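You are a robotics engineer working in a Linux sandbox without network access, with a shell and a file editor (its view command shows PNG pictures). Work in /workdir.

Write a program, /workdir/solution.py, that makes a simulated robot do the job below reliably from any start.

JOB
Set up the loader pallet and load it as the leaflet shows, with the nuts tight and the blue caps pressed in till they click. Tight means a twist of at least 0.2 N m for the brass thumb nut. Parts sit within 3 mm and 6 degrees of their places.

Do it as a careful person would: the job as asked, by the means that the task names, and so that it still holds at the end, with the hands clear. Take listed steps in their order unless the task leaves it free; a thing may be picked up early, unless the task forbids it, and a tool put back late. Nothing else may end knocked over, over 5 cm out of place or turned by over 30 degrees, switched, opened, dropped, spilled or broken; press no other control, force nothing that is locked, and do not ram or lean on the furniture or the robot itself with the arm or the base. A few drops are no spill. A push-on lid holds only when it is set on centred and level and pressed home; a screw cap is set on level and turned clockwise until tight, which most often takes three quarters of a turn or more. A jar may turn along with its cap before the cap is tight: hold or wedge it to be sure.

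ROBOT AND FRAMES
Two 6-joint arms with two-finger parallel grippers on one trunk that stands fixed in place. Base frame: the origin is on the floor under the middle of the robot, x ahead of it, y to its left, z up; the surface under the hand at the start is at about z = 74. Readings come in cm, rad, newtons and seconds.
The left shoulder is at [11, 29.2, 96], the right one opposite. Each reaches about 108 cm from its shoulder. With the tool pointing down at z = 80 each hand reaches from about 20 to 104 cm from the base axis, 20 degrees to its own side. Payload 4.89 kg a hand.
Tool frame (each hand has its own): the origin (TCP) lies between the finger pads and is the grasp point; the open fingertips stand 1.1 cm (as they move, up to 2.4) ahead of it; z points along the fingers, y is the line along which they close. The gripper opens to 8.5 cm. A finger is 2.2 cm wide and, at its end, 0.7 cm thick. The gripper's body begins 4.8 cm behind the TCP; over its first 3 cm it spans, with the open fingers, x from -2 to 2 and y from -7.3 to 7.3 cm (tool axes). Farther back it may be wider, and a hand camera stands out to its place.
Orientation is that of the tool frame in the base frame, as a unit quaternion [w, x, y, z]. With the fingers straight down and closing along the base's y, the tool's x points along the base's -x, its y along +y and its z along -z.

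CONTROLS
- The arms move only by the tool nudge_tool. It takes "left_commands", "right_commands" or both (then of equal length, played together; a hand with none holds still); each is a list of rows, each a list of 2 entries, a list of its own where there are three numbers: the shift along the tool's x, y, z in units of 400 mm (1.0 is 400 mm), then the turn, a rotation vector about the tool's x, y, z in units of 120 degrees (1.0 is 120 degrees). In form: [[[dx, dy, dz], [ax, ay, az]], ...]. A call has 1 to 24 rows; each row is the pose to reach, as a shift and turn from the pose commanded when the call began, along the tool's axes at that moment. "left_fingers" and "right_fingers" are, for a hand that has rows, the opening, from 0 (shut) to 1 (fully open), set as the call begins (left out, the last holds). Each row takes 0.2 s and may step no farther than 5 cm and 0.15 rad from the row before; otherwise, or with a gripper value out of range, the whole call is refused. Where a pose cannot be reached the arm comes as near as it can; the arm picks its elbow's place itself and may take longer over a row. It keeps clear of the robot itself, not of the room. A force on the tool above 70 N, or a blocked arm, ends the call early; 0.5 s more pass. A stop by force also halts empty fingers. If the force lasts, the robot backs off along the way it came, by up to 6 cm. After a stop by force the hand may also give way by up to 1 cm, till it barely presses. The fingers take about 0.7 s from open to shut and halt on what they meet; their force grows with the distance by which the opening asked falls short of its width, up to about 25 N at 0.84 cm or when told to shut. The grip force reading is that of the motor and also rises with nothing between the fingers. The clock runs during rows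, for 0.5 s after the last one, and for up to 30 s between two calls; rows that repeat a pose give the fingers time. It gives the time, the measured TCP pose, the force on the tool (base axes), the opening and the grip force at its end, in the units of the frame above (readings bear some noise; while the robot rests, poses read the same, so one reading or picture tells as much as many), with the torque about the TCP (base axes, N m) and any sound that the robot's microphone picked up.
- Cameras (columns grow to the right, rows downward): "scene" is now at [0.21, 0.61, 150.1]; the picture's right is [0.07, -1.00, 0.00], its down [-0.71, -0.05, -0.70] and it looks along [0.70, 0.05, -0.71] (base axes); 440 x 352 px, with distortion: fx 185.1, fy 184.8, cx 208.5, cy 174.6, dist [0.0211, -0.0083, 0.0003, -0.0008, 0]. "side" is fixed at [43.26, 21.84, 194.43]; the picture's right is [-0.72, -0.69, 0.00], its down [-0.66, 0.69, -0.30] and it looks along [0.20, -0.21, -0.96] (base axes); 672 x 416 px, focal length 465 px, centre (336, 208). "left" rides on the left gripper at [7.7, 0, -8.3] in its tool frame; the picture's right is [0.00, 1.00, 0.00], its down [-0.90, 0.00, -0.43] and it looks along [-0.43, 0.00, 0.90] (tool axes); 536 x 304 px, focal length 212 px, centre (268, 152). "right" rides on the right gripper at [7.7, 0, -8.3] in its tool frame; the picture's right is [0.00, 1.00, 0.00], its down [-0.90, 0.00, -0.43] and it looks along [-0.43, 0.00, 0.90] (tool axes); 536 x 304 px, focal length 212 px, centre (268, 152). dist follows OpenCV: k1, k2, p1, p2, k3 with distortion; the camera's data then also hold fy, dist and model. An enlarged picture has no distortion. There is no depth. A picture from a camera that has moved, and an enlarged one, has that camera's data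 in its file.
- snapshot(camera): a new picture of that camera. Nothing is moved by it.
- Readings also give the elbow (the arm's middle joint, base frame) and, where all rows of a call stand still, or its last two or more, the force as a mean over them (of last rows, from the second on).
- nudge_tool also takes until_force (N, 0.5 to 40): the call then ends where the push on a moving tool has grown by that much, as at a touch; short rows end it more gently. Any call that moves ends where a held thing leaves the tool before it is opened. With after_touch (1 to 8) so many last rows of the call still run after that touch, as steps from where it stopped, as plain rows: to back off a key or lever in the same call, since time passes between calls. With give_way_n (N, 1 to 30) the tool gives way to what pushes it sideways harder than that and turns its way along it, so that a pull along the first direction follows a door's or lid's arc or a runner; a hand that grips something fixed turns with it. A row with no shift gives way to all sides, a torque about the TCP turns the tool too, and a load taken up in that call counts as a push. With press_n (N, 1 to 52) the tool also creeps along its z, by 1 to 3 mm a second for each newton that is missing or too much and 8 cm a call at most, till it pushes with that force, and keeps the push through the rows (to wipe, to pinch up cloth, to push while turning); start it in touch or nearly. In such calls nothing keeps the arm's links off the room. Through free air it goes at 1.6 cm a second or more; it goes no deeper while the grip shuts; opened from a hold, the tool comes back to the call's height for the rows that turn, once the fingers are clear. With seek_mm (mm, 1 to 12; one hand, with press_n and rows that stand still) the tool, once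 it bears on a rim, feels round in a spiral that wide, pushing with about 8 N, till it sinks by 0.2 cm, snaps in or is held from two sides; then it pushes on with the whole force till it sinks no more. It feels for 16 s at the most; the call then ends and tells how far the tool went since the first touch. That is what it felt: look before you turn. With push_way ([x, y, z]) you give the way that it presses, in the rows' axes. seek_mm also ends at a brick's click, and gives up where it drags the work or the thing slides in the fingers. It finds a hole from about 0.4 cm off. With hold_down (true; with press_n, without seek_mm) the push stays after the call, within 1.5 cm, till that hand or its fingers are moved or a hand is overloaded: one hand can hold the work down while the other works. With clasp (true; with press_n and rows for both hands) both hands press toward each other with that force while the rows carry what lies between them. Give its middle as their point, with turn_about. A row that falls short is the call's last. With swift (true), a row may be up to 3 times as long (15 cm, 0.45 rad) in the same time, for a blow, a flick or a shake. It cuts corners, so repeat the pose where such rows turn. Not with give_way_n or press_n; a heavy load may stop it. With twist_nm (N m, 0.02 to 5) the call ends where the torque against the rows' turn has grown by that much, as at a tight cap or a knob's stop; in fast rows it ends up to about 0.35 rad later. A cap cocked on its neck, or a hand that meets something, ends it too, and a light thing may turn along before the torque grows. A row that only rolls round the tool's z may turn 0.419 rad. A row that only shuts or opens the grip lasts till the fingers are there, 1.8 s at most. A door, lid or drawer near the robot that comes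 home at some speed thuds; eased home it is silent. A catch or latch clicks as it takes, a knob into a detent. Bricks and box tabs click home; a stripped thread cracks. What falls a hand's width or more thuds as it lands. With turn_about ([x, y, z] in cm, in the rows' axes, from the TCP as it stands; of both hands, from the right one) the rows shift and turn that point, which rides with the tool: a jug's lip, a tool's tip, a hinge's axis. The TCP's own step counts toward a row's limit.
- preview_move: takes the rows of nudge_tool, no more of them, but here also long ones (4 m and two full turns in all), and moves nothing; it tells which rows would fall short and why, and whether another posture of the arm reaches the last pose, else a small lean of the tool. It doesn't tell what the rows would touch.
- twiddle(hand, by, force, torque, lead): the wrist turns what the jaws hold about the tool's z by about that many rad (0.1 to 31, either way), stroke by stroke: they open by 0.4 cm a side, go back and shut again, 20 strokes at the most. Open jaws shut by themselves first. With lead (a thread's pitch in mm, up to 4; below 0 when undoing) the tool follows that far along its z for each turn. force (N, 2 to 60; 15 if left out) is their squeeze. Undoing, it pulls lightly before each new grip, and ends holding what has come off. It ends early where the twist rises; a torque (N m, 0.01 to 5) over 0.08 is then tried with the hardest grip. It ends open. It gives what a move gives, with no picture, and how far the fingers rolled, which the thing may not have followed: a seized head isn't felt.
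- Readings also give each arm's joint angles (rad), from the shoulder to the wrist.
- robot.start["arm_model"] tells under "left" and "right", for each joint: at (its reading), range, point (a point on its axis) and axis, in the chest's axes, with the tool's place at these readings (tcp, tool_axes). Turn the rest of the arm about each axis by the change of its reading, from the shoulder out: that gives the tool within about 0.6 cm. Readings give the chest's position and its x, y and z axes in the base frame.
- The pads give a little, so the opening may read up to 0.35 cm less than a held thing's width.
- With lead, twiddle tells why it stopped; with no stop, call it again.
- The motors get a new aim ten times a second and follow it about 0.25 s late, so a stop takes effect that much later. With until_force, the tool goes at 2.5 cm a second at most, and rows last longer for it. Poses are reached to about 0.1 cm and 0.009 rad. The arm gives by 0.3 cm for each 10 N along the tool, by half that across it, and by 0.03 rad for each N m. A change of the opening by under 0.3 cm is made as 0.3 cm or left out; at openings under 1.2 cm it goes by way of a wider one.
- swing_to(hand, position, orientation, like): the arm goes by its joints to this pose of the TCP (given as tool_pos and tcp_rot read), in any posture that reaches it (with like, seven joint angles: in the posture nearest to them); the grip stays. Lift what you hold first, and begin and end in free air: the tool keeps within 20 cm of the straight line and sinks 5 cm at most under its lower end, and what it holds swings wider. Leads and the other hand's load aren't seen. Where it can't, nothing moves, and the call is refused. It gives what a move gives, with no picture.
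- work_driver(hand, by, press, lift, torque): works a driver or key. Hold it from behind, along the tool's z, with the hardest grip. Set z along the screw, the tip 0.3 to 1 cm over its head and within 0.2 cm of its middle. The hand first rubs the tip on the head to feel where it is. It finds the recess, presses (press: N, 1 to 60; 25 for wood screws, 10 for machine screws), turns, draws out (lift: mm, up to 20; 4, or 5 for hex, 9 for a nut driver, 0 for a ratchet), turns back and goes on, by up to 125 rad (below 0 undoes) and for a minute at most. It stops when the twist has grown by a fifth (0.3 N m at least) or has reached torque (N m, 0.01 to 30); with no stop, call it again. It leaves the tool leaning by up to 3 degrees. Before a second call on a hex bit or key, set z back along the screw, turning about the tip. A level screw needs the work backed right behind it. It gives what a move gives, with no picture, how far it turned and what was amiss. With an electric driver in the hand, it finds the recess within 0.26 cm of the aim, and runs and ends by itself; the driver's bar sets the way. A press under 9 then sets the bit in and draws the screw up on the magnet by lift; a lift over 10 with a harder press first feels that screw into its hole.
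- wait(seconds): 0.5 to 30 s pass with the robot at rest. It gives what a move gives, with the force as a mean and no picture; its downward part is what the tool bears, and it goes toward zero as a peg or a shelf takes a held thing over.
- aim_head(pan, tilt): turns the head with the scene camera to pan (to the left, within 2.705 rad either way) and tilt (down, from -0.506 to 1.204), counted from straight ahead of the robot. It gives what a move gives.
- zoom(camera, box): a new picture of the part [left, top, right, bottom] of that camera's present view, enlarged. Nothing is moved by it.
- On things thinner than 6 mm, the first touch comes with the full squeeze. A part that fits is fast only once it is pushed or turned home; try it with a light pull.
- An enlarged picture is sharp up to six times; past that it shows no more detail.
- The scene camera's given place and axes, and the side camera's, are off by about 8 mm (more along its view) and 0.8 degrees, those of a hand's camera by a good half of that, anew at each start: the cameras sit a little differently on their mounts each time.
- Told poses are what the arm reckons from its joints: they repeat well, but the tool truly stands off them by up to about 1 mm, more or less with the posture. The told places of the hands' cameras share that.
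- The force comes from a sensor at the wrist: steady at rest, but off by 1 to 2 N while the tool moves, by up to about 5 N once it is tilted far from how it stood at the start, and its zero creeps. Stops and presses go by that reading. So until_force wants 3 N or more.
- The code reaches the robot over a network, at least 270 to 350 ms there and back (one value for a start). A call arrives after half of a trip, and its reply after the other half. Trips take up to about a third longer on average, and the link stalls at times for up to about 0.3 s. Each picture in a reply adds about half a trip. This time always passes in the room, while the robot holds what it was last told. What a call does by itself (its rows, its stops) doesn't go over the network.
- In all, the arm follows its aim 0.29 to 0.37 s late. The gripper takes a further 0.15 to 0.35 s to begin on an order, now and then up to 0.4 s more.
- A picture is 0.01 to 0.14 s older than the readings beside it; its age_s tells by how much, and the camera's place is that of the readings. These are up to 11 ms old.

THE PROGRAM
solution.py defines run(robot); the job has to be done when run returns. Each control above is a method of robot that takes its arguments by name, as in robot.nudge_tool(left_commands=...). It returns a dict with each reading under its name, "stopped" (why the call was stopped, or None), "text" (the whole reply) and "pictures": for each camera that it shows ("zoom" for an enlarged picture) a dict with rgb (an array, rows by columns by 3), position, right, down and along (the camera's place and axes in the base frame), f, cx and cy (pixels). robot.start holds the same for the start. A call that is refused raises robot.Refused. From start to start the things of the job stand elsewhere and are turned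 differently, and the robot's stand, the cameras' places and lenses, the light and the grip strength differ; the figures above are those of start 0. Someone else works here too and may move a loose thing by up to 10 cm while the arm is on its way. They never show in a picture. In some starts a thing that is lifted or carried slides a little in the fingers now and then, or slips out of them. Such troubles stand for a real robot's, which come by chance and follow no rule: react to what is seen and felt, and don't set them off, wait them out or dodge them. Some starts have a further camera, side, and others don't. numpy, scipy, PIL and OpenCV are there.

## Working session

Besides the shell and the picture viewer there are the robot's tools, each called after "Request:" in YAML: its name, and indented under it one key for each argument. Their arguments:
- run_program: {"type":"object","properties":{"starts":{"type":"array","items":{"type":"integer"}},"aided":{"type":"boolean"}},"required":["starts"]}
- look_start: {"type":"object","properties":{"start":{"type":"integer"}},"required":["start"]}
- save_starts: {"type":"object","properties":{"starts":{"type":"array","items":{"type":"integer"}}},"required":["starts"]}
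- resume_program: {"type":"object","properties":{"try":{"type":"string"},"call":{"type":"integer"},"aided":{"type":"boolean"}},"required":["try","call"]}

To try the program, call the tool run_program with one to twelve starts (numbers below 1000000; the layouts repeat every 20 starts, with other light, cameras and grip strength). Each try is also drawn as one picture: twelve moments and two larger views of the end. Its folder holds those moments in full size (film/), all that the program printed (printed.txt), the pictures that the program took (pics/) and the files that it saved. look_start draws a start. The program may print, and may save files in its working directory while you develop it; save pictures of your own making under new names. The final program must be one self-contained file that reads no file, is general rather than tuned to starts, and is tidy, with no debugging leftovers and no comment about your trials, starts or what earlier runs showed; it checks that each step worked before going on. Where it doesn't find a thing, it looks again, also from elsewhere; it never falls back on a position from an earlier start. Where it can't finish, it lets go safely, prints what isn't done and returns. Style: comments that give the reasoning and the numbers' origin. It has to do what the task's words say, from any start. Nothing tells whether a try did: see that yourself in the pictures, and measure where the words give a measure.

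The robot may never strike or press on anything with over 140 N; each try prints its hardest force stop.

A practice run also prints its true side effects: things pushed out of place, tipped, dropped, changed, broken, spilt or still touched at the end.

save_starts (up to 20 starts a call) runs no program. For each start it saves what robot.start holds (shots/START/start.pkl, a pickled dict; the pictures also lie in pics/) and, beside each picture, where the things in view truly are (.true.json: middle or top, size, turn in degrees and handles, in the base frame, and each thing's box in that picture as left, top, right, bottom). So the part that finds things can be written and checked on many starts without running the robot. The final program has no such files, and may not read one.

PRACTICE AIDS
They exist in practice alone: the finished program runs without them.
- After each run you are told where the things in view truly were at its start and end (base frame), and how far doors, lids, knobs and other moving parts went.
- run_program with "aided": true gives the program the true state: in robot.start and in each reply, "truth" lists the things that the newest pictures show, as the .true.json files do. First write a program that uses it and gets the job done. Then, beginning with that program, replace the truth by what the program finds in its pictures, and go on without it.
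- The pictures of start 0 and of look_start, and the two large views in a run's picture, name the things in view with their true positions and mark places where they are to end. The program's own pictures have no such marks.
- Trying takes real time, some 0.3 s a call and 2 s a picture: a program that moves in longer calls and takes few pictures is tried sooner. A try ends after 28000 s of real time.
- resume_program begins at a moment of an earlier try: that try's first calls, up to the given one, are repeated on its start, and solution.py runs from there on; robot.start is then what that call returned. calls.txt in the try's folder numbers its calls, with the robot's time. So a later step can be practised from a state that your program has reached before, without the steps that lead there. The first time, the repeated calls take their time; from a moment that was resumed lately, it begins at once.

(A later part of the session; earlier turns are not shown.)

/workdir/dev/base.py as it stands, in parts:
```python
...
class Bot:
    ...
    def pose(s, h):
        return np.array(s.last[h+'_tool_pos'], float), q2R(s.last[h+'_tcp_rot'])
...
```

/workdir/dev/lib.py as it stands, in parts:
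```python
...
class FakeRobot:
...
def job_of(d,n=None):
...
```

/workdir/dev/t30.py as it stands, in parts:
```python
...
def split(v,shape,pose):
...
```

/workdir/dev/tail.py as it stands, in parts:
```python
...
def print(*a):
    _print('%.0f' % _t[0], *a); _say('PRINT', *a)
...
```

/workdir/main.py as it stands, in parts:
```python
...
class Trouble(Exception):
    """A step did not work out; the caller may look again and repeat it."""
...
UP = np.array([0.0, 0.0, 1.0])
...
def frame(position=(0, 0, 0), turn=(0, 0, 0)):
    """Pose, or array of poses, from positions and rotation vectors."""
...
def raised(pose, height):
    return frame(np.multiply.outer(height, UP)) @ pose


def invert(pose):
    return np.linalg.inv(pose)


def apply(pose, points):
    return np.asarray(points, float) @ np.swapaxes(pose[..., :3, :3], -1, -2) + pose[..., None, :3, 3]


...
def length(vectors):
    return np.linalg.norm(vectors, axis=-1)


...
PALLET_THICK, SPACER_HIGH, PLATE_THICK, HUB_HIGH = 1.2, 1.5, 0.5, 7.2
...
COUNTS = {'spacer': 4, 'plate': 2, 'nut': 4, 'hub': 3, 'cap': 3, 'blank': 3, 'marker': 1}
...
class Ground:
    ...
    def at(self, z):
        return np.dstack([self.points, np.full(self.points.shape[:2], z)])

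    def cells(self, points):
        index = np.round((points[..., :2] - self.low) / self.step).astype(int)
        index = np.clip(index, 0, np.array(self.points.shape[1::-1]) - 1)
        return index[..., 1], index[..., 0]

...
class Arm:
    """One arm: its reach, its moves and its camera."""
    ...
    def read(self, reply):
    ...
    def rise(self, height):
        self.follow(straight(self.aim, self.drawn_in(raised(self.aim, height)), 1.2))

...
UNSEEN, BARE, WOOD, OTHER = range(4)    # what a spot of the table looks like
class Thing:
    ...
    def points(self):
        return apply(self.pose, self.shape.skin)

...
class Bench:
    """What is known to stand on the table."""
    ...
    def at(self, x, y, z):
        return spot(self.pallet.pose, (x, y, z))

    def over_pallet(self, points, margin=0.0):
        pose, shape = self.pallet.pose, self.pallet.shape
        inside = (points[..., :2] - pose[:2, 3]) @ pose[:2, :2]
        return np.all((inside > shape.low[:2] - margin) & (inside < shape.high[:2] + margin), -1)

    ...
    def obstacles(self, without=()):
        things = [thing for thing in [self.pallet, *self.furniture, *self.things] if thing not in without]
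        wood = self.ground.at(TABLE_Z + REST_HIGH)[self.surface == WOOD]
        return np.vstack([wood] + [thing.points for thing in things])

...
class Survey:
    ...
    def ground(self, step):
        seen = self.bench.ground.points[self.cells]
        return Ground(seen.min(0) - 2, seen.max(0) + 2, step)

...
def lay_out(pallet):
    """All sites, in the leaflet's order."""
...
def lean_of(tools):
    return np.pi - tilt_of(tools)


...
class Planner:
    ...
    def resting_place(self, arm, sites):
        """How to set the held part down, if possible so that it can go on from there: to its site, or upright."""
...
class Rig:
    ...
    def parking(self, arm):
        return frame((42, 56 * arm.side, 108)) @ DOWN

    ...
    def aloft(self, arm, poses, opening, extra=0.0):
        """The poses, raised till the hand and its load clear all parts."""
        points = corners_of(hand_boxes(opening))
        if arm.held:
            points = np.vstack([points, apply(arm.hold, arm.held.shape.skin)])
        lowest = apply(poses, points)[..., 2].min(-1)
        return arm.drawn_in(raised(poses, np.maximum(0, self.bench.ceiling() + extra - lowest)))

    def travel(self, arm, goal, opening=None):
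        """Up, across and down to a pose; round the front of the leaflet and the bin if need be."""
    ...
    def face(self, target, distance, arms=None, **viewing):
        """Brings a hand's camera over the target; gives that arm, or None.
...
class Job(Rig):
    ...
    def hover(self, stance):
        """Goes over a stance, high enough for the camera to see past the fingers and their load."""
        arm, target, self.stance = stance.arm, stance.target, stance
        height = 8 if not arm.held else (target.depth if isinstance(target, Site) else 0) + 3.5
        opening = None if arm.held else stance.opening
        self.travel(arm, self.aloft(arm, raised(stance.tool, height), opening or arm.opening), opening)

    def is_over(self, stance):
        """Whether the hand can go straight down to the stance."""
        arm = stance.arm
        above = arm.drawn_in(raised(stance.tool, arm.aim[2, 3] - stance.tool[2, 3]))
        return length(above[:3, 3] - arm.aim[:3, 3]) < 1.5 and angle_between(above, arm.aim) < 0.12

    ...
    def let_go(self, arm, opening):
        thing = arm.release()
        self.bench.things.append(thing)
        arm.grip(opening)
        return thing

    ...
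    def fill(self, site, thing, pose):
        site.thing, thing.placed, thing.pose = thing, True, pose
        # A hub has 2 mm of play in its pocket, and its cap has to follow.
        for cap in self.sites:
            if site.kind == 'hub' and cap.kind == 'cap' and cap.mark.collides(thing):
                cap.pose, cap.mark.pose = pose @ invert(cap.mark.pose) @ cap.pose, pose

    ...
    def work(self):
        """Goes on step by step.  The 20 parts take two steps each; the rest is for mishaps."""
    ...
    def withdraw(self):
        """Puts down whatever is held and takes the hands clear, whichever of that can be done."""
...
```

```bash
cd /workdir; cat src/g_rig.py dev/lib.py dev/tail.py
```

```text
# ----------------------------------------------- getting about and looking

class Rig:
    """Both arms over the bench.  One works at a time, while the other waits at its side."""

    def __init__(self, robot):
        self.robot = robot
        self.arms = [Arm(robot, 'left'), Arm(robot, 'right')]
        self.bench = None

    def parking(self, arm):
        return frame((42, 56 * arm.side, 108)) @ DOWN

    def is_parked(self, arm):
        return length(arm.aim[:3, 3] - self.parking(arm)[:3, 3]) < 1

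    def park(self, arm):
        if not self.is_parked(arm):
            self.travel(arm, self.parking(arm))

    def aloft(self, arm, poses, opening, extra=0.0):
        """The poses, raised till the hand and its load clear all parts."""
        points = corners_of(hand_boxes(opening))
        if arm.held:
            points = np.vstack([points, apply(arm.hold, arm.held.shape.skin)])
        lowest = apply(poses, points)[..., 2].min(-1)
        return arm.drawn_in(raised(poses, np.maximum(0, self.bench.ceiling() + extra - lowest)))

    def travel(self, arm, goal, opening=None):
        """Up, across and down to a pose; round the front of the leaflet and the bin if need be."""
        for other in self.arms:
            if other is not arm and length(goal[:3, 3] - self.parking(arm)[:3, 3]) > 1:
                self.park(other)
        width, furniture = max(arm.opening, opening or 0), self.bench.furniture_points

        def gaps(poses):
            gap = arm.clearance(poses, width, furniture, 1.5)
            if arm.held:
                box = [(arm.held.shape.low, arm.held.shape.high)]
                gap = np.minimum(gap, box_clearance(poses @ arm.hold, box, furniture, 1.5))
            return gap

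        ends = [self.aloft(arm, pose, width) for pose in (arm.aim, goal)]
        wanted = min(2.0, gaps(np.array(ends)).min() - 0.1)
        front = -self.bench.pallet.pose[:3, 1]
        detours = lattice([0, 8, 18], [0, 8, 18], [0, 8, 20])
        best, best_gap = None, -np.inf
        for out, back, extra in sorted(detours, key=lambda d: d[0] + d[1] + 2 * d[2]):
            vias = [self.aloft(arm, frame(away * front) @ end, width, extra) for away, end in zip((out, back), ends)]
            across = np.concatenate([straight(ends[0], vias[0])[:None if out + extra else 0], arm.sweep(*vias),
                                     straight(vias[1], ends[1])[:None if back + extra else 0]])
            across = self.aloft(arm, across, width)
            gap = gaps(across).min() if np.all(np.abs(arm.posture(across)[1]) < ROLL_LIMIT + 0.1) else -9
            if gap > best_gap:
                best, best_gap = across, gap
            if gap >= wanted:
                break
        if best_gap < min(wanted, 0.3):
            raise Trouble(f'no free way for the {arm.name} arm')
        # The arm lags 0.3 s, so each corner is held for a row lest it be cut.
        rise = [*straight(arm.aim, ends[0], 3.5), ends[0]] if ends[0][2, 3] > arm.aim[2, 3] + 0.2 else []
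        fall = [ends[1], *straight(ends[1], goal, 3.0)] if ends[1][2, 3] > goal[2, 3] + 0.2 else []
        if not arm.follow(np.array([*rise, *best, *fall]), opening):
            arm.glide(goal)

    def viewpoint(self, arm, target, distance, roll=None, slant=0.0, obstacles=None):
        """A pose from which the arm's camera sees the target, if given past the obstacles; or None.

        The target lies 0.24 rad above the line of sight, amid the part of the
        picture that the fingers leave free.
        """
        yaws, tilts = lattice(span(np.pi, np.pi / 12)[1:], np.radians([-22, -11, 0, 11, 22, 34])).T
        poses = spin(yaws) @ lean(tilts)
        sight = (poses @ CAMERA_MOUNT)[:, :3, :3] @ unit(np.array([0, -0.24, 1]))
        poses[:, :3, 3] = target - distance * sight - spot(poses, CAMERA_MOUNT[:3, 3])
        # Where the fingers would be among the parts, the camera stands farther back.
        back = np.maximum(self.bench.ceiling() + 2.5 - poses[:, 2, 3], 0) / np.maximum(-sight[:, 2], 0.1)
        poses[:, :3, 3] -= back[:, None] * sight
        poses = poses[arm.reaches(poses) & (back < 8)]
        if len(poses):
            poses = poses[arm.clearance(poses, FULL_OPENING, self.bench.furniture_points, 2.0) > 2.4]
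        if not len(poses):
            return None
        spare, rolls, _, _ = arm.posture(poses)
        eyes = (poses @ CAMERA_MOUNT)[:, :3, 3]
        turning = 0.1 * np.abs(rolls - arm.posture(arm.aim)[1]) if roll is None else np.abs(rolls - roll)
        costs = np.abs(np.arccos(unit(eyes - target)[:, 2]) - slant) + turning
        costs += 0.1 * np.maximum(2 - spare, 0) + 0.05 * length(eyes - target)
        if obstacles is not None:
            costs += obstruction(obstacles, target, eyes)
        return poses[costs.argmin()]

    def face(self, target, distance, arms=None, **viewing):
        """Brings a hand's camera over the target; gives that arm, or None.

        The arm that is at work comes first unless the target is well on the other's side.
        """
        for arm in arms or sorted(self.arms, key=lambda arm: 20 * self.is_parked(arm) - arm.side * target[1]):
            pose = self.viewpoint(arm, target, distance, **viewing)
            if pose is not None:
                self.travel(arm, pose, FULL_OPENING)
                return arm
        return None

    def find_bench(self):
        """Clears the head camera's view, and finds the pallet and the furniture in it."""
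        for arm in self.arms:
            # The hands start above everything on the table.
            high = raised(arm.aim, max(0, 108 - arm.aim[2, 3]))
            arm.follow(np.concatenate([straight(arm.aim, high), arm.sweep(high, self.parking(arm))]), FULL_OPENING)
        width, height = self.robot.start['pictures']['scene']['rgb'].shape[1::-1]
        for pan, tilt, zoom in ((0, 0.76, 1.6), (0.2, 0.85, 1.3), (-0.2, 0.7, 1.3)):
            self.robot.aim_head(pan=pan, tilt=tilt)
            box = np.outer([1 - 1 / zoom, 1 + 1 / zoom], [width / 2, height / 2]).ravel().astype(int).tolist()
            view = View(self.robot.zoom(camera='scene', box=box)['pictures']['zoom'])
            pallet = find_pallet(view)
            if pallet is not None:
                self.bench = Bench(pallet, find_furniture(view, pallet))
                return
        raise Trouble('the pallet is not to be seen')

    def calibration_views(self, arm, shift):
        """Views from all round the pallet's end.  Each arm takes the far one, which it can circle more freely."""
        end = self.bench.at(-arm.side * STUD_X + 1, 0, 2)
        views = []
        for roll, slant in ((0, 0.5), (1.2, 0.0), (2.6, 0.4), (-1.0, 0.2), (-2.4, 0.0)):
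            if self.face(end, 23 + 8 * shift, [arm], roll=roll + shift, slant=slant):
                views += [arm.view(end, 2)] + ([arm.view()] if abs(roll) > 2 or not roll else [])
        middle = self.bench.at(arm.side * 3, 0, 2)
        if self.face(middle, 26 + 8 * shift, [arm]):
            views += [arm.view(middle, 1.3)]
        return views

    def calibrate(self, arm):
        """Calibrates a hand's camera; gives the pallet's pose and the views."""
        for shift in (0, 0.5, -0.3):
            views = self.calibration_views(arm, shift)
            pallet, score = calibrate(arm, views, self.bench.pallet.pose)
            if score > 0.58:    # a right fit gives 0.66 or more
                return pallet, views
        raise Trouble(f'the {arm.name} camera does not show the pallet clearly')

    def look(self, target, distance, arms=None, **viewing):
        """Surveys the table round a point in a wide picture, and in an enlarged one for the small parts."""
        arm, surveys = self.face(target, distance, arms, **viewing), []
        for zoom in (1, 2) if arm else ():
            surveys.append(Survey(arm.view(target, zoom), self.bench))
            surveys[-1].update()
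        return surveys

    def close_look(self, kind, point, reach, ignored):
        """What two views from either side make of a part within reach of the point, and how well it agrees."""
        views, reach = [], max(reach, 1.7, 0.7 * SHAPES[kind].size)
        box = point + (SHAPES[kind].size + reach) * lattice(*[(-1, 1)] * 3) * [1, 1, 0.3]
        for roll in (-1.3, 1.3):
            arm = self.face(point, 19.3 + reach, roll=roll, slant=0.4, obstacles=self.bench.obstacles())
            if not arm:
                return None, 0.0
            views.append(arm.view(box, 4))
        pose, score = identify(views, kind, point, reach, ignored)
        thing = Thing(kind, bedded(kind, pose, self.bench.level(point)), quality=np.inf)
        sunk = np.max(self.bench.level(thing.points, -0.6) - thing.points[:, 2]) > 0.7
        return thing, 0.0 if sunk or thing.middle[2] > TABLE_Z + 16 else score

    def examine(self, kind, point, reach=0.0, ignored=()):
        """If a loose part of this kind lies near the point, it is entered as it lies; tells whether one does."""
        thing, score = self.close_look(kind, point, reach, ignored)
        if abs(score - IDENTIFIED) < 0.13 and length(thing.middle - point) > 0.5 * thing.shape.size:
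            thing, score = self.close_look(kind, thing.middle, 0, ignored)    # in doubt, once more and better aimed
        if score < IDENTIFIED:
            return False
        rivals = self.bench.rivals(thing)
        if any(other.placed or other.kind != kind for other in rivals):
            return False
        self.bench.things[:] = [other for other in self.bench.things if other not in rivals] + [thing]
        return True

    def seek(self, kind, targets, fallen=True, **viewing):
        """Looks round one point after another for a part that is not known yet; also for a fallen one if told."""
        examined = []
        for target in targets:
            known = self.bench.loose(kind)
            surveys = self.look(target, 30, **viewing)
            new = [thing for thing in self.bench.loose(kind) if thing not in known]
            for thing in new if kind != 'plate' else ():    # from above, a part on its head looks much the same
                self.bench.things.remove(thing)
                if not self.examine(kind, thing.middle):
                    self.bench.things.append(thing)
            if new or not self.bench.lacks(kind):
                return
            strays = [stray for survey in surveys if fallen for stray in survey.strays(kind)]
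            for point, _ in sorted(strays, key=lambda stray: -stray[1])[:4]:
                if all(length(point - other) > 2 for other in examined):
                    if self.examine(kind, point):
                        return
                    examined.append(point)

    def comb_pallet(self, kind):
        """Metal on metal makes no patch of colour, so a hub or blank on the plates is sought by its edges alone."""
        known = [thing for thing in self.bench.things if thing.kind in LARGE]
        for x, y in lattice([-12, 0, 12], [5, -5]):
            if self.bench.lacks(kind):
                self.examine(kind, self.bench.at(x, y, 5), 6.5, known)

    def check_leaflet(self):
        """Finds the leaflet anew, from over both ends of its lower edge: a falling part may have shoved it."""
        leaflet, views = self.bench.furniture[0], []
        for x in (-12, 12):
            arm = self.face(spot(leaflet.pose, (x, -2, 0)), 40, slant=0.4)
            views += [arm.view()] if arm else []
        leaflet.pose = locate(leaflet.kind, views, leaflet.pose, 5, 0.5, 0.2)

    def survey_spots(self, arm, shift=0.0):
        """Points that cover an arm's half of the table; an enlarged picture takes in 45 by 26 cm."""
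        spots = np.array([(0, 12), (23, 12), (46, 12), (46, -12), (23, -12)]) + (shift, 0.5 * shift)
        return [self.bench.at(*(-arm.side * point), 0) for point in spots]

    def prepare(self):
        """Finds the bench, calibrates both hand cameras on the pallet and maps the parts."""
        self.find_bench()
        for arm in self.arms:
            pallet, views = self.calibrate(arm)
            if arm is self.arms[0]:
                # The head camera is a centimetre or two off, for the furniture as for the pallet.
                shift = frame(pallet[:3, 3] - self.bench.pallet.pose[:3, 3])
                wide = [view for view in views if view.focal < 1.1 * min(other.focal for other in views)]
                for thing in self.bench.furniture:
                    thing.pose = locate(thing.kind, wide, shift @ thing.pose, 3.5, 0.5, 0.1)
                self.bench = Bench(pallet, self.bench.furniture)
            for target in self.survey_spots(arm):
                self.look(target, 36, [arm] + [other for other in self.arms if other is not arm])
import pickle,glob,time,json,os,sys
exec(open('/workdir/main.py').read())
from PIL import Image
np.set_printoptions(suppress=True,precision=2,linewidth=220)
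class FakeRobot:
    def __init__(s,n): s.start=pickle.load(open(f'/workdir/shots/{n%20}/start.pkl','rb'))
def load(f,arms):
    d=pickle.load(open(f,'rb')); d['rgb']=cv2.imdecode(d['png'],1); arm=None
    if 'arm' in d:
        arm=arms[d['arm']=='right']; arm.pose=d['pose']; arm.opening=d['opening']
    v=View(d,arm); v.d=d; v.tag=os.path.basename(f)[1:-4]; return v
def overlay(v,items,scale=1,rot=True):
    im=cv2.resize(v.image.clip(0,255).astype(np.uint8),None,fx=scale,fy=scale,interpolation=cv2.INTER_CUBIC)
    for k,(kind,pose,*col) in enumerate(items):
        rel=v.relative(pose); p,d,_=v.edges(SHAPES[kind],rel)
        for x,y in (v.pixels(apply(rel,p))*scale).astype(int): im[y,x]=col[0] if col else (0,255,0)
    return np.ascontiguousarray(im[::-1,::-1] if rot and v.arm else im)
def mont(ims,cols,out='/tmp/a.png',labels=None):
    H=max(i.shape[0] for i in ims); W=max(i.shape[1] for i in ims); m=np.zeros((H*((len(ims)-1)//cols+1),W*cols,3),np.uint8)
    for k,i in enumerate(ims):
        y,x=k//cols*H,k%cols*W; m[y:y+i.shape[0],x:x+i.shape[1]]=i
        if labels: cv2.putText(m,str(labels[k]),(x+3,y+12),0,0.42,(255,0,255))
    Image.fromarray(m).save(out)
def truth(s): return json.load(open(f'/workdir/shots/{s%20}/pics/000_scene.true.json'))['things']
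KIND={'cast blank':'blank','finished hub':'hub','pocket plate':'plate','brass thumb nut':'nut','yellow lot marker':'marker','plate spacer':'spacer'}
def dataset(d):
    s=int(d.split('start')[1].strip('/')); r=FakeRobot(s); A=[Arm(r,'left'),Arm(r,'right')]
    vs=[load(f,A) for f in sorted(glob.glob(f'/workdir/runs/{d}/v*.pkl'))]
    c=pickle.load(open(f'/workdir/runs/{d}/cal.pk','rb'))
    for a,(m,P) in zip(A,c): a.mount=m; a.pallet=P
    return s,A,vs
SETS='012_start0 013_start1 013_start2 013_start5 013_start6 013_start7 013_start8 013_start9 013_start11 013_start12 013_start13 012_start15 013_start16 013_start19'.split()
def mapimg(B,T=(),scale=1.6):
    im=np.array([(40,40,40),(150,160,170),(200,140,60),(200,60,60)],np.uint8)[B.surface]
    im=cv2.resize(im,None,fx=scale,fy=scale,interpolation=cv2.INTER_NEAREST)
    C=dict(plate=(255,255,255),spacer=(0,255,255),nut=(255,255,0),cap=(0,0,255),hub=(0,255,0),blank=(255,0,255),marker=(255,128,0))
    for t in [B.pallet]+B.furniture+B.things:
        for x,y in ((t.points[:,:2]-B.ground.low)/B.ground.step*scale).astype(int):
            if 0<=y<im.shape[0] and 0<=x<im.shape[1]: im[y,x]=C.get(t.kind,(0,0,0))
    return np.ascontiguousarray(im.transpose(1,0,2)[::-1,::-1])
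def bench_of(d):
    s=int(d.split('start')[1].strip('/')); r=FakeRobot(s); A=[Arm(r,'left'),Arm(r,'right')]
    c=pickle.load(open(f'/workdir/runs/{d}/cal.pk','rb'))
    B=Bench(c[0][1],[Thing(k,p,True) for k,p in pickle.load(open(f'/workdir/runs/{d}/furn.pk','rb'))])
    M,B.surface=pickle.load(open(f'/workdir/runs/{d}/map.pk','rb')); B.things=[Thing(k,p,False,q) for k,p,q in M]
    return s,A,B
def job_of(d,n=None):
    s=int(d.split('start')[1]); r=FakeRobot(s); J=Job(r)
    fs=sorted(glob.glob(f'/workdir/runs/{d}/state*.pk')); f=fs[0] if n is None else [x for x in fs if int(x[-6:-3])<=n][-1]
    st=pickle.load(open(f,'rb'))
    B=J.bench=Bench(st['pallet'],[Thing(k,p,True) for k,p in st['furniture']]); B.surface=st['surface']
    B.things=[Thing(*t) for t in st['things']]
    for a,m in zip(J.arms,st['mounts']): a.mount=m; a.aim=a.pose=J.parking(a)
    J.sites,J.planner=lay_out(B.pallet.pose),Planner(B,J.arms)
    for t in B.things:
        if t.placed:
            si=min((x for x in J.sites if x.kind==t.kind),key=lambda x:length(x.pose[:3,3]-t.pose[:3,3])); si.thing=t
    return J
def att(p): return '%s tilt %.0f dir %.0f' % (p[:3, 3].round(2), np.degrees(tilt_of(p)), np.degrees(np.arctan2(p[1, 2], p[0, 2])))


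# ======== development hooks ========
import pickle as _pk, sys as _sys, time as _time, traceback as _tb
_n = [0]; _t = [0]
np.set_printoptions(suppress=True, precision=2, linewidth=200)
_log = open('moves.txt', 'w')
def _say(*a):
    _log.write('   # ' + ' '.join(str(x) for x in a) + '\n'); _log.flush()
def _d6(a, b, pivot=(0, 0, 0)):
    return np.r_[spot(b, pivot) - spot(a, pivot), np.degrees(turn_of(b @ invert(a)))].round(2)
def _att(p): return '%s tilt %.0f dir %.0f' % (p[:3, 3].round(2), np.degrees(tilt_of(p)), np.degrees(np.arctan2(p[1, 2], p[0, 2])))
def _wrap(cls, name, after=None, before=None):
    old = getattr(cls, name) if cls else globals()[name]
    def _w(*a, **k):
        memo = before(*a, **k) if before else None
        r = old(*a, **k)
        if after: after(memo, r, *a, **k)
        return r
    if cls: setattr(cls, name, _w)
    else: globals()[name] = _w
def _callers(skip=1):
    f = _sys._getframe(skip + 1); names = []
    while f and f.f_code.co_name != 'run':
        if f.f_code.co_name[0] not in '_<': names.append(f.f_code.co_name)
        f = f.f_back
    return names
def _vi(m, r, self, picture, arm=None):
    self.tag = '%03d_%s' % (_n[0], [n for n in _callers() if n != 'view'][0]); _n[0] += 1
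    d = dict(picture); d['png'] = cv2.imencode('.png', d.pop('rgb'))[1]
    if arm: d.update(arm=arm.name, pose=arm.pose, opening=arm.opening, mount=arm.mount, held=arm.held and arm.held.kind, hold=arm.hold)
    _pk.dump(d, open('v%s.pkl' % self.tag, 'wb'))
_wrap(View, '__init__', _vi)
_oread = Arm.read
def _read(self, r):
    _oread(self, r); self._r = r; _t[0] = r['t']; return r
Arm.read = _read
_os = Arm.send
def _send(self, poses, opening=None, **o):
    try: return _os(self, poses, opening, **o)
    finally:
        r = self._r; o.pop('push_way', 0)
        _log.write('%.1f %s %s rows %d op %s %s -> %s err %s roll %.2f lean %.0f F %s Mz %.2f w %.2f %s %s\n' % (r['t'], self.name[0], '<'.join(_callers(0)[:3]), len(poses), opening and round(opening, 2), o or '', np.round(self.pose[:3, 3], 2).tolist(), np.round(self.pose[:3, 3] - poses[-1][:3, 3], 2).tolist(), self.posture(self.pose)[1], np.degrees(lean_of(self.pose)), self.force.tolist(), self.twist, self.opening, (r.get('stopped') or '')[:110], ' | '.join(l[:200] for l in r['text'].split('\n') if not l.startswith(('left', 'right', 't:', 'chest', 'head ', 'stopped')))[:300]))
        _log.flush()
Arm.send = _send
_wrap(Job, 'see_hold', lambda old, r, self, arm, view: _say('HOLD', view.tag, arm.held.kind, _d6(old, arm.hold, invert(old)[:3, 3]), np.round([view.score(arm.held.shape, view.tool @ h)[0] for h in (old, arm.hold)], 2)), lambda self, arm, view: arm.hold)
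_wrap(Job, 'see_site', lambda m, r, self, view, site: _say('SITE', view.tag, site.mark.kind.replace(' ', '_'), _d6(site.pose, r), 'fallback' if r is site.pose else ''))
_wrap(Job, 'see_placed', lambda m, r, self, view, site: _say('PLACED', view.tag, site.kind, *(('NONE', np.round(self.unhidden(view, site).score(SHAPES[site.kind], settle([view], site.kind, site.pose)), 2)) if r is None else (_d6(site.pose, r), np.round(self.unhidden(view, site).score(SHAPES[site.kind], r), 2)))))
_wrap(Job, 'pick', None, lambda self, take: _say('PICK', take.target.kind, take.arm.name, 'cost %.2f' % take.cost, _att(take.target.pose), 'lean %.0f width %.1f' % (np.degrees(lean_of(take.tool)), take.width), ''.join(sorted(t.kind[0] for t in self.bench.loose()))))
_wrap(Job, 'insert', lambda m, r, self, arm, site, pose: _say('INSERT', site.kind, 'gap %.2f' % (arm.load.pose[2, 3] - pose[2, 3] - {'nut': NUT_PERCH, 'cap': 0.11}.get(site.kind, 0)), r, 'xy', (arm.load.pose - pose)[:2, 3]))
_wrap(Job, 'tighten', lambda m, r, *a: _say('TIGHT', r))
_wrap(Planner, 'resting_place', lambda m, r, self, arm, sites: _say('REST', arm.held.kind, bool(r) and (_att(r.pose), 'lean %.0f cost %.2f' % (np.degrees(lean_of(r.tool)), r.cost)), 'cpu %.0f' % (_time.process_time() - m)), lambda *a: _time.process_time())
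_wrap(None, 'identify', lambda m, r, views, kind, point, *a: _say('IDENT', views[0].tag, kind, 'at', point, '->', _att(r[0]), 'score %.2f' % r[1], 'cpu %.0f' % (_time.process_time() - m)), lambda *a: _time.process_time())
_wrap(Survey, 'strays', lambda m, r, self, kind: r and _say('STRAY', self.view.tag, kind, *['%s %.2f' % (p[:2].round(1), s) for p, s in r[:6]]))
_print = print
def print(*a):
    _print('%.0f' % _t[0], *a); _say('PRINT', *a)
def _state(self, what):
    st = dict(pallet=self.bench.pallet.pose, furniture=[(t.kind, t.pose) for t in self.bench.furniture], surface=self.bench.surface,
              things=[(t.kind, t.pose, t.placed, t.quality) for t in self.bench.things], mounts=[a.mount for a in self.arms])
    _pk.dump(st, open('state%03d.pk' % _n[0], 'wb'))
    _say('STEP', what, 'view', _n[0], 'cpu %.0f' % _time.process_time())
_wrap(Job, 'step', None, lambda self, sites: _state(self, sites[0].kind))
_orun = run
def run(robot):
    try: _orun(robot)
    except Exception: _print(_tb.format_exc()[-900:])
_wrap(Job, 'unscrew', lambda m, r, self, arm, nut, o: _say('UNSCREW', nut.pose[:3, 3]))
_wrap(Job, 'reopen', lambda m, r, self, things: _say('REOPEN', [s.kind for s in self.sites if not s.thing]))
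_wrap(Job, 'review', lambda m, r, self, put, site: site.kind in LARGE and _say('SHIFT', put.target.kind, site.pose[:2, 3].round(1), r[:2], 'CENTRING' * bool(length(r) > CENTRED)))
```

```bash
cd /workdir; cat src/e_finding.py; ls shots | head -50; ls runs/026_start70 | head
```

```text
# ----------------------------------------------------------- finding parts

# The circles (height, radius) by which an upright round part is first noticed.
CIRCLES = {'hub': [(3.4, 3.3), (7.25, 1.6), (7.25, 1.05)],
           'cap': [(1.5, 1.48), (2.9, 0.69)],
           'nut': [(1.5, 1.36), (1.5, 0.46)],
           'spacer': [(1.5, 1.0), (1.5, 0.47)]}
# Bounds on warmth, greenness and brightness, as logarithms against the table's.
# Brass that glares is nearly white, so there the size has to decide.
COLOURS = {'hub': [(-0.2, 0.35), (-0.1, 0.1), (-0.25, 9)],
           'blank': [(-0.1, 0.4), (-0.1, 0.1), (-9, -0.25)],
           'cap': [(-9, -0.35), (-9, 9), (-9, 9)],
           'nut': [(0.0, 9), (-0.01, 9), (-9, 9)],
           'spacer': [(-0.2, 0.32), (-0.08, 0.08), (-0.5, 9)],
           'marker': [(0.55, 9), (0.1, 9), (-9, 9)],
           'plate': [(-0.2, 0.5), (-0.1, 0.1), (-0.3, 9)]}
# The least agreement of a part's edges; chance matches stay some 0.1 below.
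SURE = {'hub': 0.5, 'blank': 0.5, 'cap': 0.45, 'nut': 0.65, 'spacer': 0.58, 'marker': 0.45, 'plate': 0.68}
IDENTIFIED = 0.42    # the same in a close look, where a right fit gives 0.5 to 0.85
LEVEL = [0.5, 0.5, FIXED, FIXED, FIXED, 0.15]    # spreads of a part that stands upright
FREE = [0.7, 0.7, 0.7, 0.12, 0.12, 0.12]         # and of one that may lie anyhow


def settle(views, kind, pose, reach=0.4):
    """Fits a part that stands on the table or the pallet.  The plates may lie askew."""
    return refine(views, SHAPES[kind], pose, FREE if kind == 'plate' else LEVEL, reach)


def crossing(eyes, points):
    """Where the lines from the eyes through the points meet; near those points if they hardly cross."""
    rays = unit(points - eyes)
    weights = 1.005 * np.eye(3) - rays[:, :, None] * rays[:, None]
    return np.linalg.solve(weights.sum(0), np.einsum('vij,vj->i', weights, points))


def identify(views, kind, point, reach, ignored):
    """How a part lies whose middle is within reach of the point, and how well the views agree with that."""
    shape, eyes, guesses = SHAPES[kind], np.array([view.eye for view in views]), []
    step = 0.11 * shape.size
    traces = [Traces(view, point, 0.8 * step, ignored) for view in views]
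    for attitude, yaws in attitudes(kind):
        turns = []
        for turn in spin(yaws) @ attitude:
            # The height is not known yet, so each view places the part by itself.
            tried = shifts(frame(point) @ turn, reach, step)
            poses, scores = zip(*(each.search(shape, tried, step) for each in traces))
            turns.append((sum(scores), frame(crossing(eyes, spot(np.array(poses), shape.middle))) @ turn))
        guesses.append(max(turns, key=lambda guess: guess[0]))
    guesses.sort(key=lambda guess: -guess[0])
    fits = [refine(views, shape, pose, FREE, 2.5 * step) for _, pose in guesses[:13]]
    overall, weakest = np.array([[view.evidence(shape, pose) for view in views] for pose in fits]).T
    best = overall.mean(0).argmax()
    return fits[best], min(overall[:, best].mean(), weakest[:, best].max())


def bedded(kind, pose, level):
    """The pose, set square and on the level where it is about so."""
    shape, excess = SHAPES[kind], wrap(4 * tilt_of(pose)) / 4    # over a whole number of right angles
    if abs(excess) < 0.13:
        pose = varied(pose, np.r_[0, 0, 0, excess * unit(np.cross(pose[:3, 2], UP))], shape.middle)
    gap = apply(pose, shape.skin)[:, 2].min() - level
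    return raised(pose, -gap) if abs(gap) < 0.45 else pose


class Survey:
    """One hand-camera view, laid out on the table, and what it tells about the bench."""

    STEEPEST = 0.85   # beyond this slant the parts hide one another too much

    def __init__(self, view, bench):
        self.view, self.bench = view, bench
        blocking = [apply(view.tool, corners_of([box])) for box in view.fingers]
        blocking += [thing.points for thing in bench.furniture]
        self.usable = ~view.mask(blocking, view.focal / 50)
        if view.arm.held:
            self.usable &= ~view.arm.load.mask(view, 0.4)
        self.pixel = (view.eye[2] - TABLE_Z) / view.focal
        cells = bench.ground.at(TABLE_Z)
        self.cells = view.within(self.usable, cells) & (view.slant(cells) < self.STEEPEST)
        bare = cells[self.cells & ~bench.over_pallet(cells, 2) & view.within(self.uncovered(), cells)]
        # Each picture has its own exposure and cast, so colours count against the table's.
        self.table = np.median(sample(view.image, view.project(bare)), 0) if len(bare) > 60 else None

    def uncovered(self, without=(), margin=0.0, kinds=SHAPES):
        """The usable part of the picture that no known thing takes up."""
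        things = [thing for thing in self.bench.things if thing not in without and thing.kind in kinds]
        fittings = [apply(self.bench.pallet.pose @ solid.pose, solid.skin()) for solid in PALLET_FITTINGS]
        return self.usable & ~np.any([self.view.mask(fittings, 0)] + [t.mask(self.view, margin) for t in things], 0)

    def ground(self, step):
        seen = self.bench.ground.points[self.cells]
        return Ground(seen.min(0) - 2, seen.max(0) + 2, step)

    def contrast(self, colours):
        """Warmth, greenness and brightness against the table's."""
        brightness = np.log((colours.mean(-1, keepdims=True) + 6) / (self.table.mean() + 6))
        return np.concatenate([tints(colours) - tints(self.table), brightness], -1)

    def has_colour(self, kind, colours):
        low, high = np.transpose(COLOURS[kind])
        return np.all((colours > low) & (colours < high), -1)

    def looks_like(self, kind, pose):
        shape = SHAPES[kind]
        points = apply(pose, shape.skin[shape.skin[:, 2] > 0.45 * np.percentile(shape.skin[:, 2], 80)])
        colours = sample(self.view.image, self.view.project(points[self.view.within(self.usable, points)]))
        return len(colours) > 5 and self.has_colour(kind, np.median(self.contrast(colours), 0))

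    def plates(self):
        ground, z = self.ground(0.3), TABLE_Z + REST_HIGH
        field = ground.field(self.view, z + PLATE_THICK, 0.4, self.usable)
        scores, yaws = ground.match_turning(field, PLATE_BODY.rim, PLATE_BODY.rim_directions, np.arange(0, np.pi, 0.06))
        for cell in ground.peaks(scores, 0.33, 5)[:3]:
            flat = frame((*ground.points[cell], z), yaws[cell] * UP)
            tilts = [flat @ frame(turn=(0, tilt, 0)) for tilt in (0, -0.13, 0.13)]
            fits = [settle([self.view], 'plate', pose, 1.3) for pose in tilts]
            yield 'plate', max(fits, key=lambda pose: self.view.score(SHAPES['plate'], pose))

    def round_parts(self):
        ground = self.ground(float(np.clip(self.pixel, 0.08, 0.15)))
        level = self.bench.level(ground.points)
        fields = {z: ground.field(self.view, level + z, 0.1, self.usable) for z in (1.5, 2.9, 3.4, 7.25)}
        for kind, circles in CIRCLES.items():
            each = np.array([ground.match(fields[z], ring_of(r, 48), ring_of(1, 48)) for z, r in circles])
            for cell in ground.peaks(each.mean(0) * (each.min(0) > 0.25), 0.55, 1.0)[:12]:
                pose = frame((*ground.points[cell], level[cell]))
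                yield 'blank' if kind == 'hub' and self.looks_like('blank', pose) else kind, pose

    def markers(self):
        """The marker shows no full circle, so it is sought round each yellow patch."""
        ground, shape = self.ground(0.3), SHAPES['marker']
        yellow = self.has_colour('marker', self.contrast(ground.picture(self.view, TABLE_Z + 3)[0]))
        yellow &= self.view.within(self.uncovered(margin=0.2, kinds=['nut']), ground.at(TABLE_Z + 3))
        labels, count = ndimage.label(yellow)
        for points in (ground.points[labels == n + 1] for n in range(count)):
            if 3 < len(points) * ground.step ** 2 < 45:
                middle = points.mean(0)
                pose = frame((*middle, self.bench.level(middle)))
                tries = [self.view.search(shape, shifts(turned, 1.2, 0.2), 0.25)
                         for turned in pose @ spin(np.arange(0, np.pi, 0.2))]
                yield 'marker', max(tries, key=lambda found: found[1])[0]

    def strays(self, kind):
        """Points where an unknown patch of a part's colour and size lies, each with how much of the part it makes."""
        if self.table is None or kind == 'plate':
            return []
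        shape, ground = SHAPES[kind], self.ground(0.12)
        points = ground.at(0) + (self.bench.level(ground.points) + 0.8 * shape.radius)[..., None] * UP
        colours = self.contrast(ground.picture(self.view, points[..., 2])[0])
        warmth, green, brightness = np.moveaxis(colours, -1, 0)
        table = (np.abs(warmth) < 0.13) & (brightness > -0.6) & (brightness < 0.17)
        pallet = self.bench.over_pallet(points, 1.5) & (np.abs(warmth) < 0.09) & (brightness < 0)
        wood = (warmth > 0.35) & (green < 0.12)
        # On the plates and the pallet's lettering only a coloured part shows.
        lettering = self.view.mask([apply(self.bench.pallet.pose, at_height(strip, 0)) for strip in LETTERING], 1)
        bright = ~self.view.within(self.uncovered(margin=0.2, kinds=['plate']) & ~lettering, points)
        bright &= (kind in ('spacer', 'hub')) | ((green < 0.1) & (warmth > -0.35))
        unknown = self.view.within(self.uncovered(margin=0.2, kinds=COUNTS.keys() - {'plate'}), points)
        unknown &= ~(table | pallet | wood | bright)
        # Opening by 0.6 cm takes off the known things' fringes.
        labels, count = ndimage.label(ndimage.binary_opening(unknown, np.ones((5, 5))))
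        border = ndimage.binary_dilation(~self.view.within(self.usable, points), iterations=2)
        found = []
        for patch in (labels == n + 1 for n in range(count)):
            extent = 2 * length(points[patch] - points[patch].mean(0)).max()
            share = patch.sum() * ground.step ** 2 / (2 * shape.size) ** 2
            if share > 0.1 and extent < 3.5 * shape.size and self.has_colour(kind, np.median(colours[patch], 0)):
                # A patch that is cut off may be the rim of something larger.
                found.append((points[patch].mean(0), share * (0.4 if border[patch].any() else 1)))
        return found

    def quality(self, thing, share):
        return self.view.detail(thing.middle) * np.cos(self.view.slant(thing.middle)) ** 2 * share ** 2

    def in_plain_sight(self, thing, without=()):
        """Whether most of the thing lies in the picture, with nothing known in front of it."""
        taller = thing.points[:, 2].max() - 0.3
        lower = [other for other in self.bench.things if other.points[:, 2].max() < taller]
        clear = self.view.within(self.uncovered([thing, *without, *lower]), thing.points)
        return clear.mean() > 0.7 and self.view.slant(thing.middle) < self.STEEPEST

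    def enter(self, kind, pose):
        """Checks a candidate and enters it on the bench; gives the thing that it is, or None."""
        view, things = self.view, self.bench.things
        thing = Thing(kind, pose)
        rivals = self.bench.rivals(thing)
        used_up = sum(other.placed and other.kind == kind for other in things) == COUNTS[kind]
        if used_up or any(other.placed for other in rivals) or not self.looks_like(kind, pose):
            return None
        of_like_size = [other for other in rivals if other.shape.radius < 1.5 * thing.shape.radius]
        if kind != 'plate' and not self.in_plain_sight(thing, of_like_size):
            return None
        thing.pose = settle([view], kind, pose)
        score, share = view.score(thing.shape, thing.pose)
        thing.quality = self.quality(thing, share)
        if score < SURE[kind] or share < 0.6:
            return None
        for other in rivals:
            better = score > view.score(other.shape, other.pose)[0] + 0.1
            if other.kind == kind:
                moved = better and cKDTree(other.points).query(thing.points)[0].max() > 0.8
                # Only a close look tells how a fallen part lies; this one may not undo that.
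                if (moved or thing.quality > other.quality) and (kind == 'plate' or self.bench.stands_plainly(other)):
                    other.pose, other.quality = thing.pose, thing.quality
                return other
            if not better:
                return None
        things[:] = [other for other in things if other not in rivals] + [thing]
        return thing

    def update(self):
        """Brings the bench up to date."""
        if self.table is None:
            return
        seen = [self.enter(*found) for finder in (self.plates, self.round_parts, self.markers) for found in finder()]
        for thing in self.bench.loose():
            if thing not in seen and self.in_plain_sight(thing):
                pose = settle([self.view], thing.kind, thing.pose)
                score = self.view.score(thing.shape, pose)[0]
                if is_fallen(thing):    # its bright faces may mirror the dark pallet
                    present = score > 0.25
                else:
                    present = score > 0.7 * SURE[thing.kind] and self.looks_like(thing.kind, pose)
                if not present:
                    self.bench.things.remove(thing)
        self.map_surface()

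    def map_surface(self):
        ground, z = self.bench.ground, TABLE_Z + REST_HIGH / 2
        warmth, green, brightness = np.moveaxis(self.contrast(ground.picture(self.view, z)[0]), -1, 0)
        # Shadows are soft and keep the table's tint; a part's edge is a step.
        step = ndimage.morphological_gradient(brightness, 3)
        bare = (np.abs(warmth) < 0.13) & (np.abs(brightness) < 0.6) & (step < 0.2)
        wood = (warmth > 0.35) & (ndimage.maximum_filter(green, 3) < 0.12)    # the fringe of a yellow part is brown
        cells = ndimage.binary_erosion(self.view.within(self.uncovered(margin=0.2), ground.at(z)), np.ones((3, 3)))
        cells &= (self.view.slant(ground.at(z)) < 0.65) & ~self.bench.over_pallet(ground.points, 0.8)
        self.bench.surface[cells] = np.select([bare, wood], [BARE, WOOD], OTHER)[cells]
0
1
10
11
12
13
14
15
16
17
18
19
2
3
4
5
6
7
8
9
calls.txt
film
film.png
moves.txt
pics
printed.txt
solution.py
state039.pk
state040.pk
state042.pk
```

```bash
cd /workdir; cat > dev/synth.py <<'E'
exec(open('/workdir/dev/lib.py').read())
import collections
class Refused(Exception): pass
FakeRobot.Refused=Refused
def send(self,poses,opening=None,**o):
    self.aim=self.pose=np.array(poses[-1])
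    if opening is not None: self.opening=opening
    return {'stopped':None}
Arm.send=send
class Sim(Job):
    def note(s,*a): s.log.append(' '.join(map(str,a)))
    def pick(s,take):
        arm,thing=take.arm,take.target
        s.hover(take)
        if not s.is_over(take): s.note('NOTOVER pick',thing.kind); raise Trouble('not over')
        s.leans.append((round(np.degrees(lean_of(take.tool))),thing.kind)); s.costs.append((round(take.cost,2),thing.kind))
        if s.due!=thing.kind: s.note('culprit',thing.kind,'for',s.due)
        arm.send([take.tool],take.width); arm.hold=take.hold.copy(); s.bench.things.remove(thing); arm.held,thing.failures=thing,0; arm.rise(3)
    def place(s,put):
        arm,site,thing=put.arm,put.target,put.arm.held; thing.failures+=1
        s.hover(put)
        if not s.is_over(put): s.note('NOTOVER put',thing.kind); raise Trouble('not over')
        s.costs.append((round(put.cost,2),'put '+thing.kind))
        arm.send([put.tool]); s.let_go(arm,put.opening); s.fill(site,thing,site.pose); arm.rise(3)
        s.travel(arm, s.aloft(arm, raised(put.tool, 8), arm.opening))
    def set_aside(s,arm,sites):
        thing=arm.held; st=s.planner.resting_place(arm,sites); s.note('aside',thing.kind)
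        if not st: raise Trouble('no room')
        s.hover(st); arm.send([st.tool]); s.let_go(arm,st.opening); thing.pose,thing.shifted=st.pose,True; arm.rise(3)
    def inspect(s): 
        if not s.face(s.bench.at(0,0,2),36): s.note('no inspect')
    def recover(s,thing): s.note('recover',thing.kind)
    def step(s,sites): s.due=sites[0].kind; return super().step(sites)
def bases():
    out={}
    for d in sorted(glob.glob('/workdir/runs/026_start*')):
        n=d.split('/')[-1]; out[int(n.split('start')[1])%20]=n
    return out
def make(seed):
    rng=np.random.default_rng(seed); B0=job_of(bases()[seed%20]); b=B0.bench
    # move whole bench
    target=np.array([rng.uniform(57,80),rng.uniform(-15,2)])
    M=frame((*(target-b.pallet.pose[:2,3]),0))
    J=Sim(B0.robot); J.log=[]; J.leans=[]; J.costs=[]
    B=J.bench=Bench(M@b.pallet.pose,[Thing(t.kind,M@t.pose,True) for t in b.furniture])
    sh=B.surface.shape; S=b.surface; B.surface[:]=UNSEEN; B.surface[:min(sh[0],S.shape[0]),:min(sh[1],S.shape[1])]=S[:sh[0],:sh[1]]
    old=[Thing(t.kind,M@t.pose) for t in b.things]
    for t in old:
        if t.kind!='plate':
            m=np.zeros(sh,bool); m[B.ground.cells(t.points)]=True; B.surface[ndimage.binary_dilation(m,iterations=7)&(B.surface!=WOOD)]=BARE
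    B.things=[t for t in old if t.kind=='plate']
    if len(B.things)!=2: return None
    for a in J.arms: a.aim=a.pose=J.parking(a)
    P=B.pallet.pose
    for kind in ('hub','blank','marker','cap','nut','spacer'):
        for _ in range(COUNTS[kind]):
            for tries in range(5000):
                x=rng.uniform(-57,10) if kind in('blank','nut','spacer') else rng.uniform(0 if kind=='cap' else 21,59); y=rng.uniform(-26,27)
                t=Thing(kind,P@frame((x,y,-PALLET_THICK),rng.uniform(0,6.28)*UP))
                if min(length(t.pose[:2,3]-a.shoulder[:2]) for a in J.arms)>FAR: continue
                if B.over_pallet(t.points,GAP).any(): continue
                if cKDTree(B.obstacles()[:,:2]).query(t.points[:,:2])[0].min()<GAP: continue
                lf=apply(invert(B.furniture[0].pose),t.pose[:3,3][None])[0]
                if abs(lf[0])<20 and lf[1]>-2: continue
                bn=apply(invert(B.furniture[1].pose),t.pose[:3,3][None])[0]
                if abs(bn[0])<10 and bn[1]>-10: continue
                B.things.append(t); break
    J.sites,J.planner=lay_out(B.pallet.pose),Planner(B,J.arms)
    return J
GAP=float(os.environ.get('GAP',1.8)); FAR=float(os.environ.get('FAR',99))
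if __name__=='__main__':
  import io,contextlib
  for seed in range(int(sys.argv[1]),int(sys.argv[2])):
    J=make(seed)
    if J is None: print(seed,'skip'); continue
    t0=time.time(); buf=io.StringIO(); res='ok'
    with contextlib.redirect_stdout(buf):
        try: J.work(); J.withdraw()
        except Stuck as e: res='STUCK '+str(e)
    print(seed,res,'%.0fs'%(time.time()-t0),'pal',J.bench.pallet.pose[:2,3].round(),'lean',max(J.leans,default=0),'cost',max(J.costs,default=0),dict(collections.Counter(J.log)),dict(collections.Counter(filter(None,buf.getvalue().split('\n')))),flush=True)
E
export OMP_NUM_THREADS=1 OPENBLAS_NUM_THREADS=1; timeout 500 python3 dev/synth.py 0 6 & timeout 500 python3 dev/synth.py 6 12; wait
```

```text
Traceback (most recent call last):
Traceback (most recent call last):
  File "/workdir/dev/synth.py", line 74, in <module>
    J=make(seed)
  File "/workdir/dev/synth.py", line 40, in make
    rng=np.random.default_rng(seed); B0=job_of(bases()[seed%20]); b=B0.bench
                                               ~~~~~~~^^^^^^^^^
KeyError: 0
  File "/workdir/dev/synth.py", line 74, in <module>
    J=make(seed)
  File "/workdir/dev/synth.py", line 40, in make
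    rng=np.random.default_rng(seed); B0=job_of(bases()[seed%20]); b=B0.bench
                                               ~~~~~~~^^^^^^^^^
KeyError: 6
```

```bash
cd /workdir; ls -d runs/02[56]_*; sed -i "s#runs/026_start\*#runs/02[56]_start*#" dev/synth.py
export OMP_NUM_THREADS=1 OPENBLAS_NUM_THREADS=1; timeout 500 python3 dev/synth.py 0 6 & timeout 500 python3 dev/synth.py 6 12; wait
```

```text
runs/025_start60
runs/025_start61
runs/025_start62
runs/025_start63
runs/025_start64
runs/025_start65
runs/025_start66
runs/025_start67
runs/025_start68
runs/025_start69
runs/026_start70
runs/026_start71
runs/026_start72
runs/026_start73
runs/026_start74
runs/026_start75
runs/026_start76
runs/026_start77
runs/026_start78
runs/026_start79
0 ok 11s pal [ 72. -10.] lean (22, 'spacer') cost (np.float64(1.04), 'nut') {'aside nut': 1} {}
6 ok 12s pal [69. -9.] lean (22, 'spacer') cost (np.float64(1.39), 'spacer') {'aside nut': 1} {}
1 ok 12s pal [69.  1.] lean (11, 'spacer') cost (np.float64(0.63), 'put spacer') {} {}
7 ok 13s pal [71.  0.] lean (11, 'nut') cost (np.float64(0.64), 'put spacer') {'aside nut': 1} {}
2 ok 12s pal [ 63. -10.] lean (4, 'plate') cost (np.float64(0.74), 'put spacer') {} {}
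8 ok 12s pal [65.  2.] lean (4, 'plate') cost (np.float64(0.63), 'put spacer') {} {}
9 ok 11s pal [ 77. -10.] lean (22, 'nut') cost (np.float64(0.74), 'put spacer') {'aside nut': 2} {}
3 ok 13s pal [ 59. -11.] lean (1, 'plate') cost (np.float64(0.75), 'put spacer') {} {}
10 ok 12s pal [ 79. -11.] lean (34, 'spacer') cost (np.float64(0.81), 'put spacer') {'aside nut': 2} {}
4 ok 14s pal [79. -6.] lean (22, 'spacer') cost (np.float64(0.77), 'put spacer') {'aside nut': 2} {}
11 ok 13s pal [60. -7.] lean (12, 'plate') cost (np.float64(0.71), 'put spacer') {} {}
5 ok 11s pal [76. -1.] lean (11, 'spacer') cost (np.float64(0.66), 'put spacer') {'aside nut': 1} {}
```

```bash
cd /workdir; export OMP_NUM_THREADS=1 OPENBLAS_NUM_THREADS=1; (timeout 2400 python3 dev/synth.py 12 150 > /tmp/sy1.txt 2>&1 & timeout 2400 python3 dev/synth.py 150 290 > /tmp/sy2.txt 2>&1; wait); cat /tmp/sy1.txt /tmp/sy2.txt | wc -l
```

```text
Still running in the background as job /tmp/bash_jobs.1000/d5c5b0dacb41 (pid 11513).
```

```bash
cat /tmp/sy1.txt /tmp/sy2.txt | wc -l; cat /tmp/sy1.txt /tmp/sy2.txt | grep -v -E "\{\}$" | head -40; echo ---; cat /tmp/sy1.txt /tmp/sy2.txt | grep -E "STUCK|culprit|recover|NOTOVER|skip|no inspect" | sed 's/np.float64//' | cut -c1-220 | head -60
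```

```text
250
---
71 ok 9s pal [63. -6.] lean (22, 'spacer') cost ((0.7), 'put spacer') {'culprit blank for spacer': 1, 'aside blank': 1} {}
98 STUCK the work does not get on 226s pal [79. -1.] lean (11, 'spacer') cost ((0.65), 'put spacer') {'aside nut': 91} {}
208 STUCK no marker can be brought to its site 12s pal [79. -3.] lean (22, 'spacer') cost ((0.68), 'put spacer') {'aside nut': 1, 'recover marker': 3} {}
```

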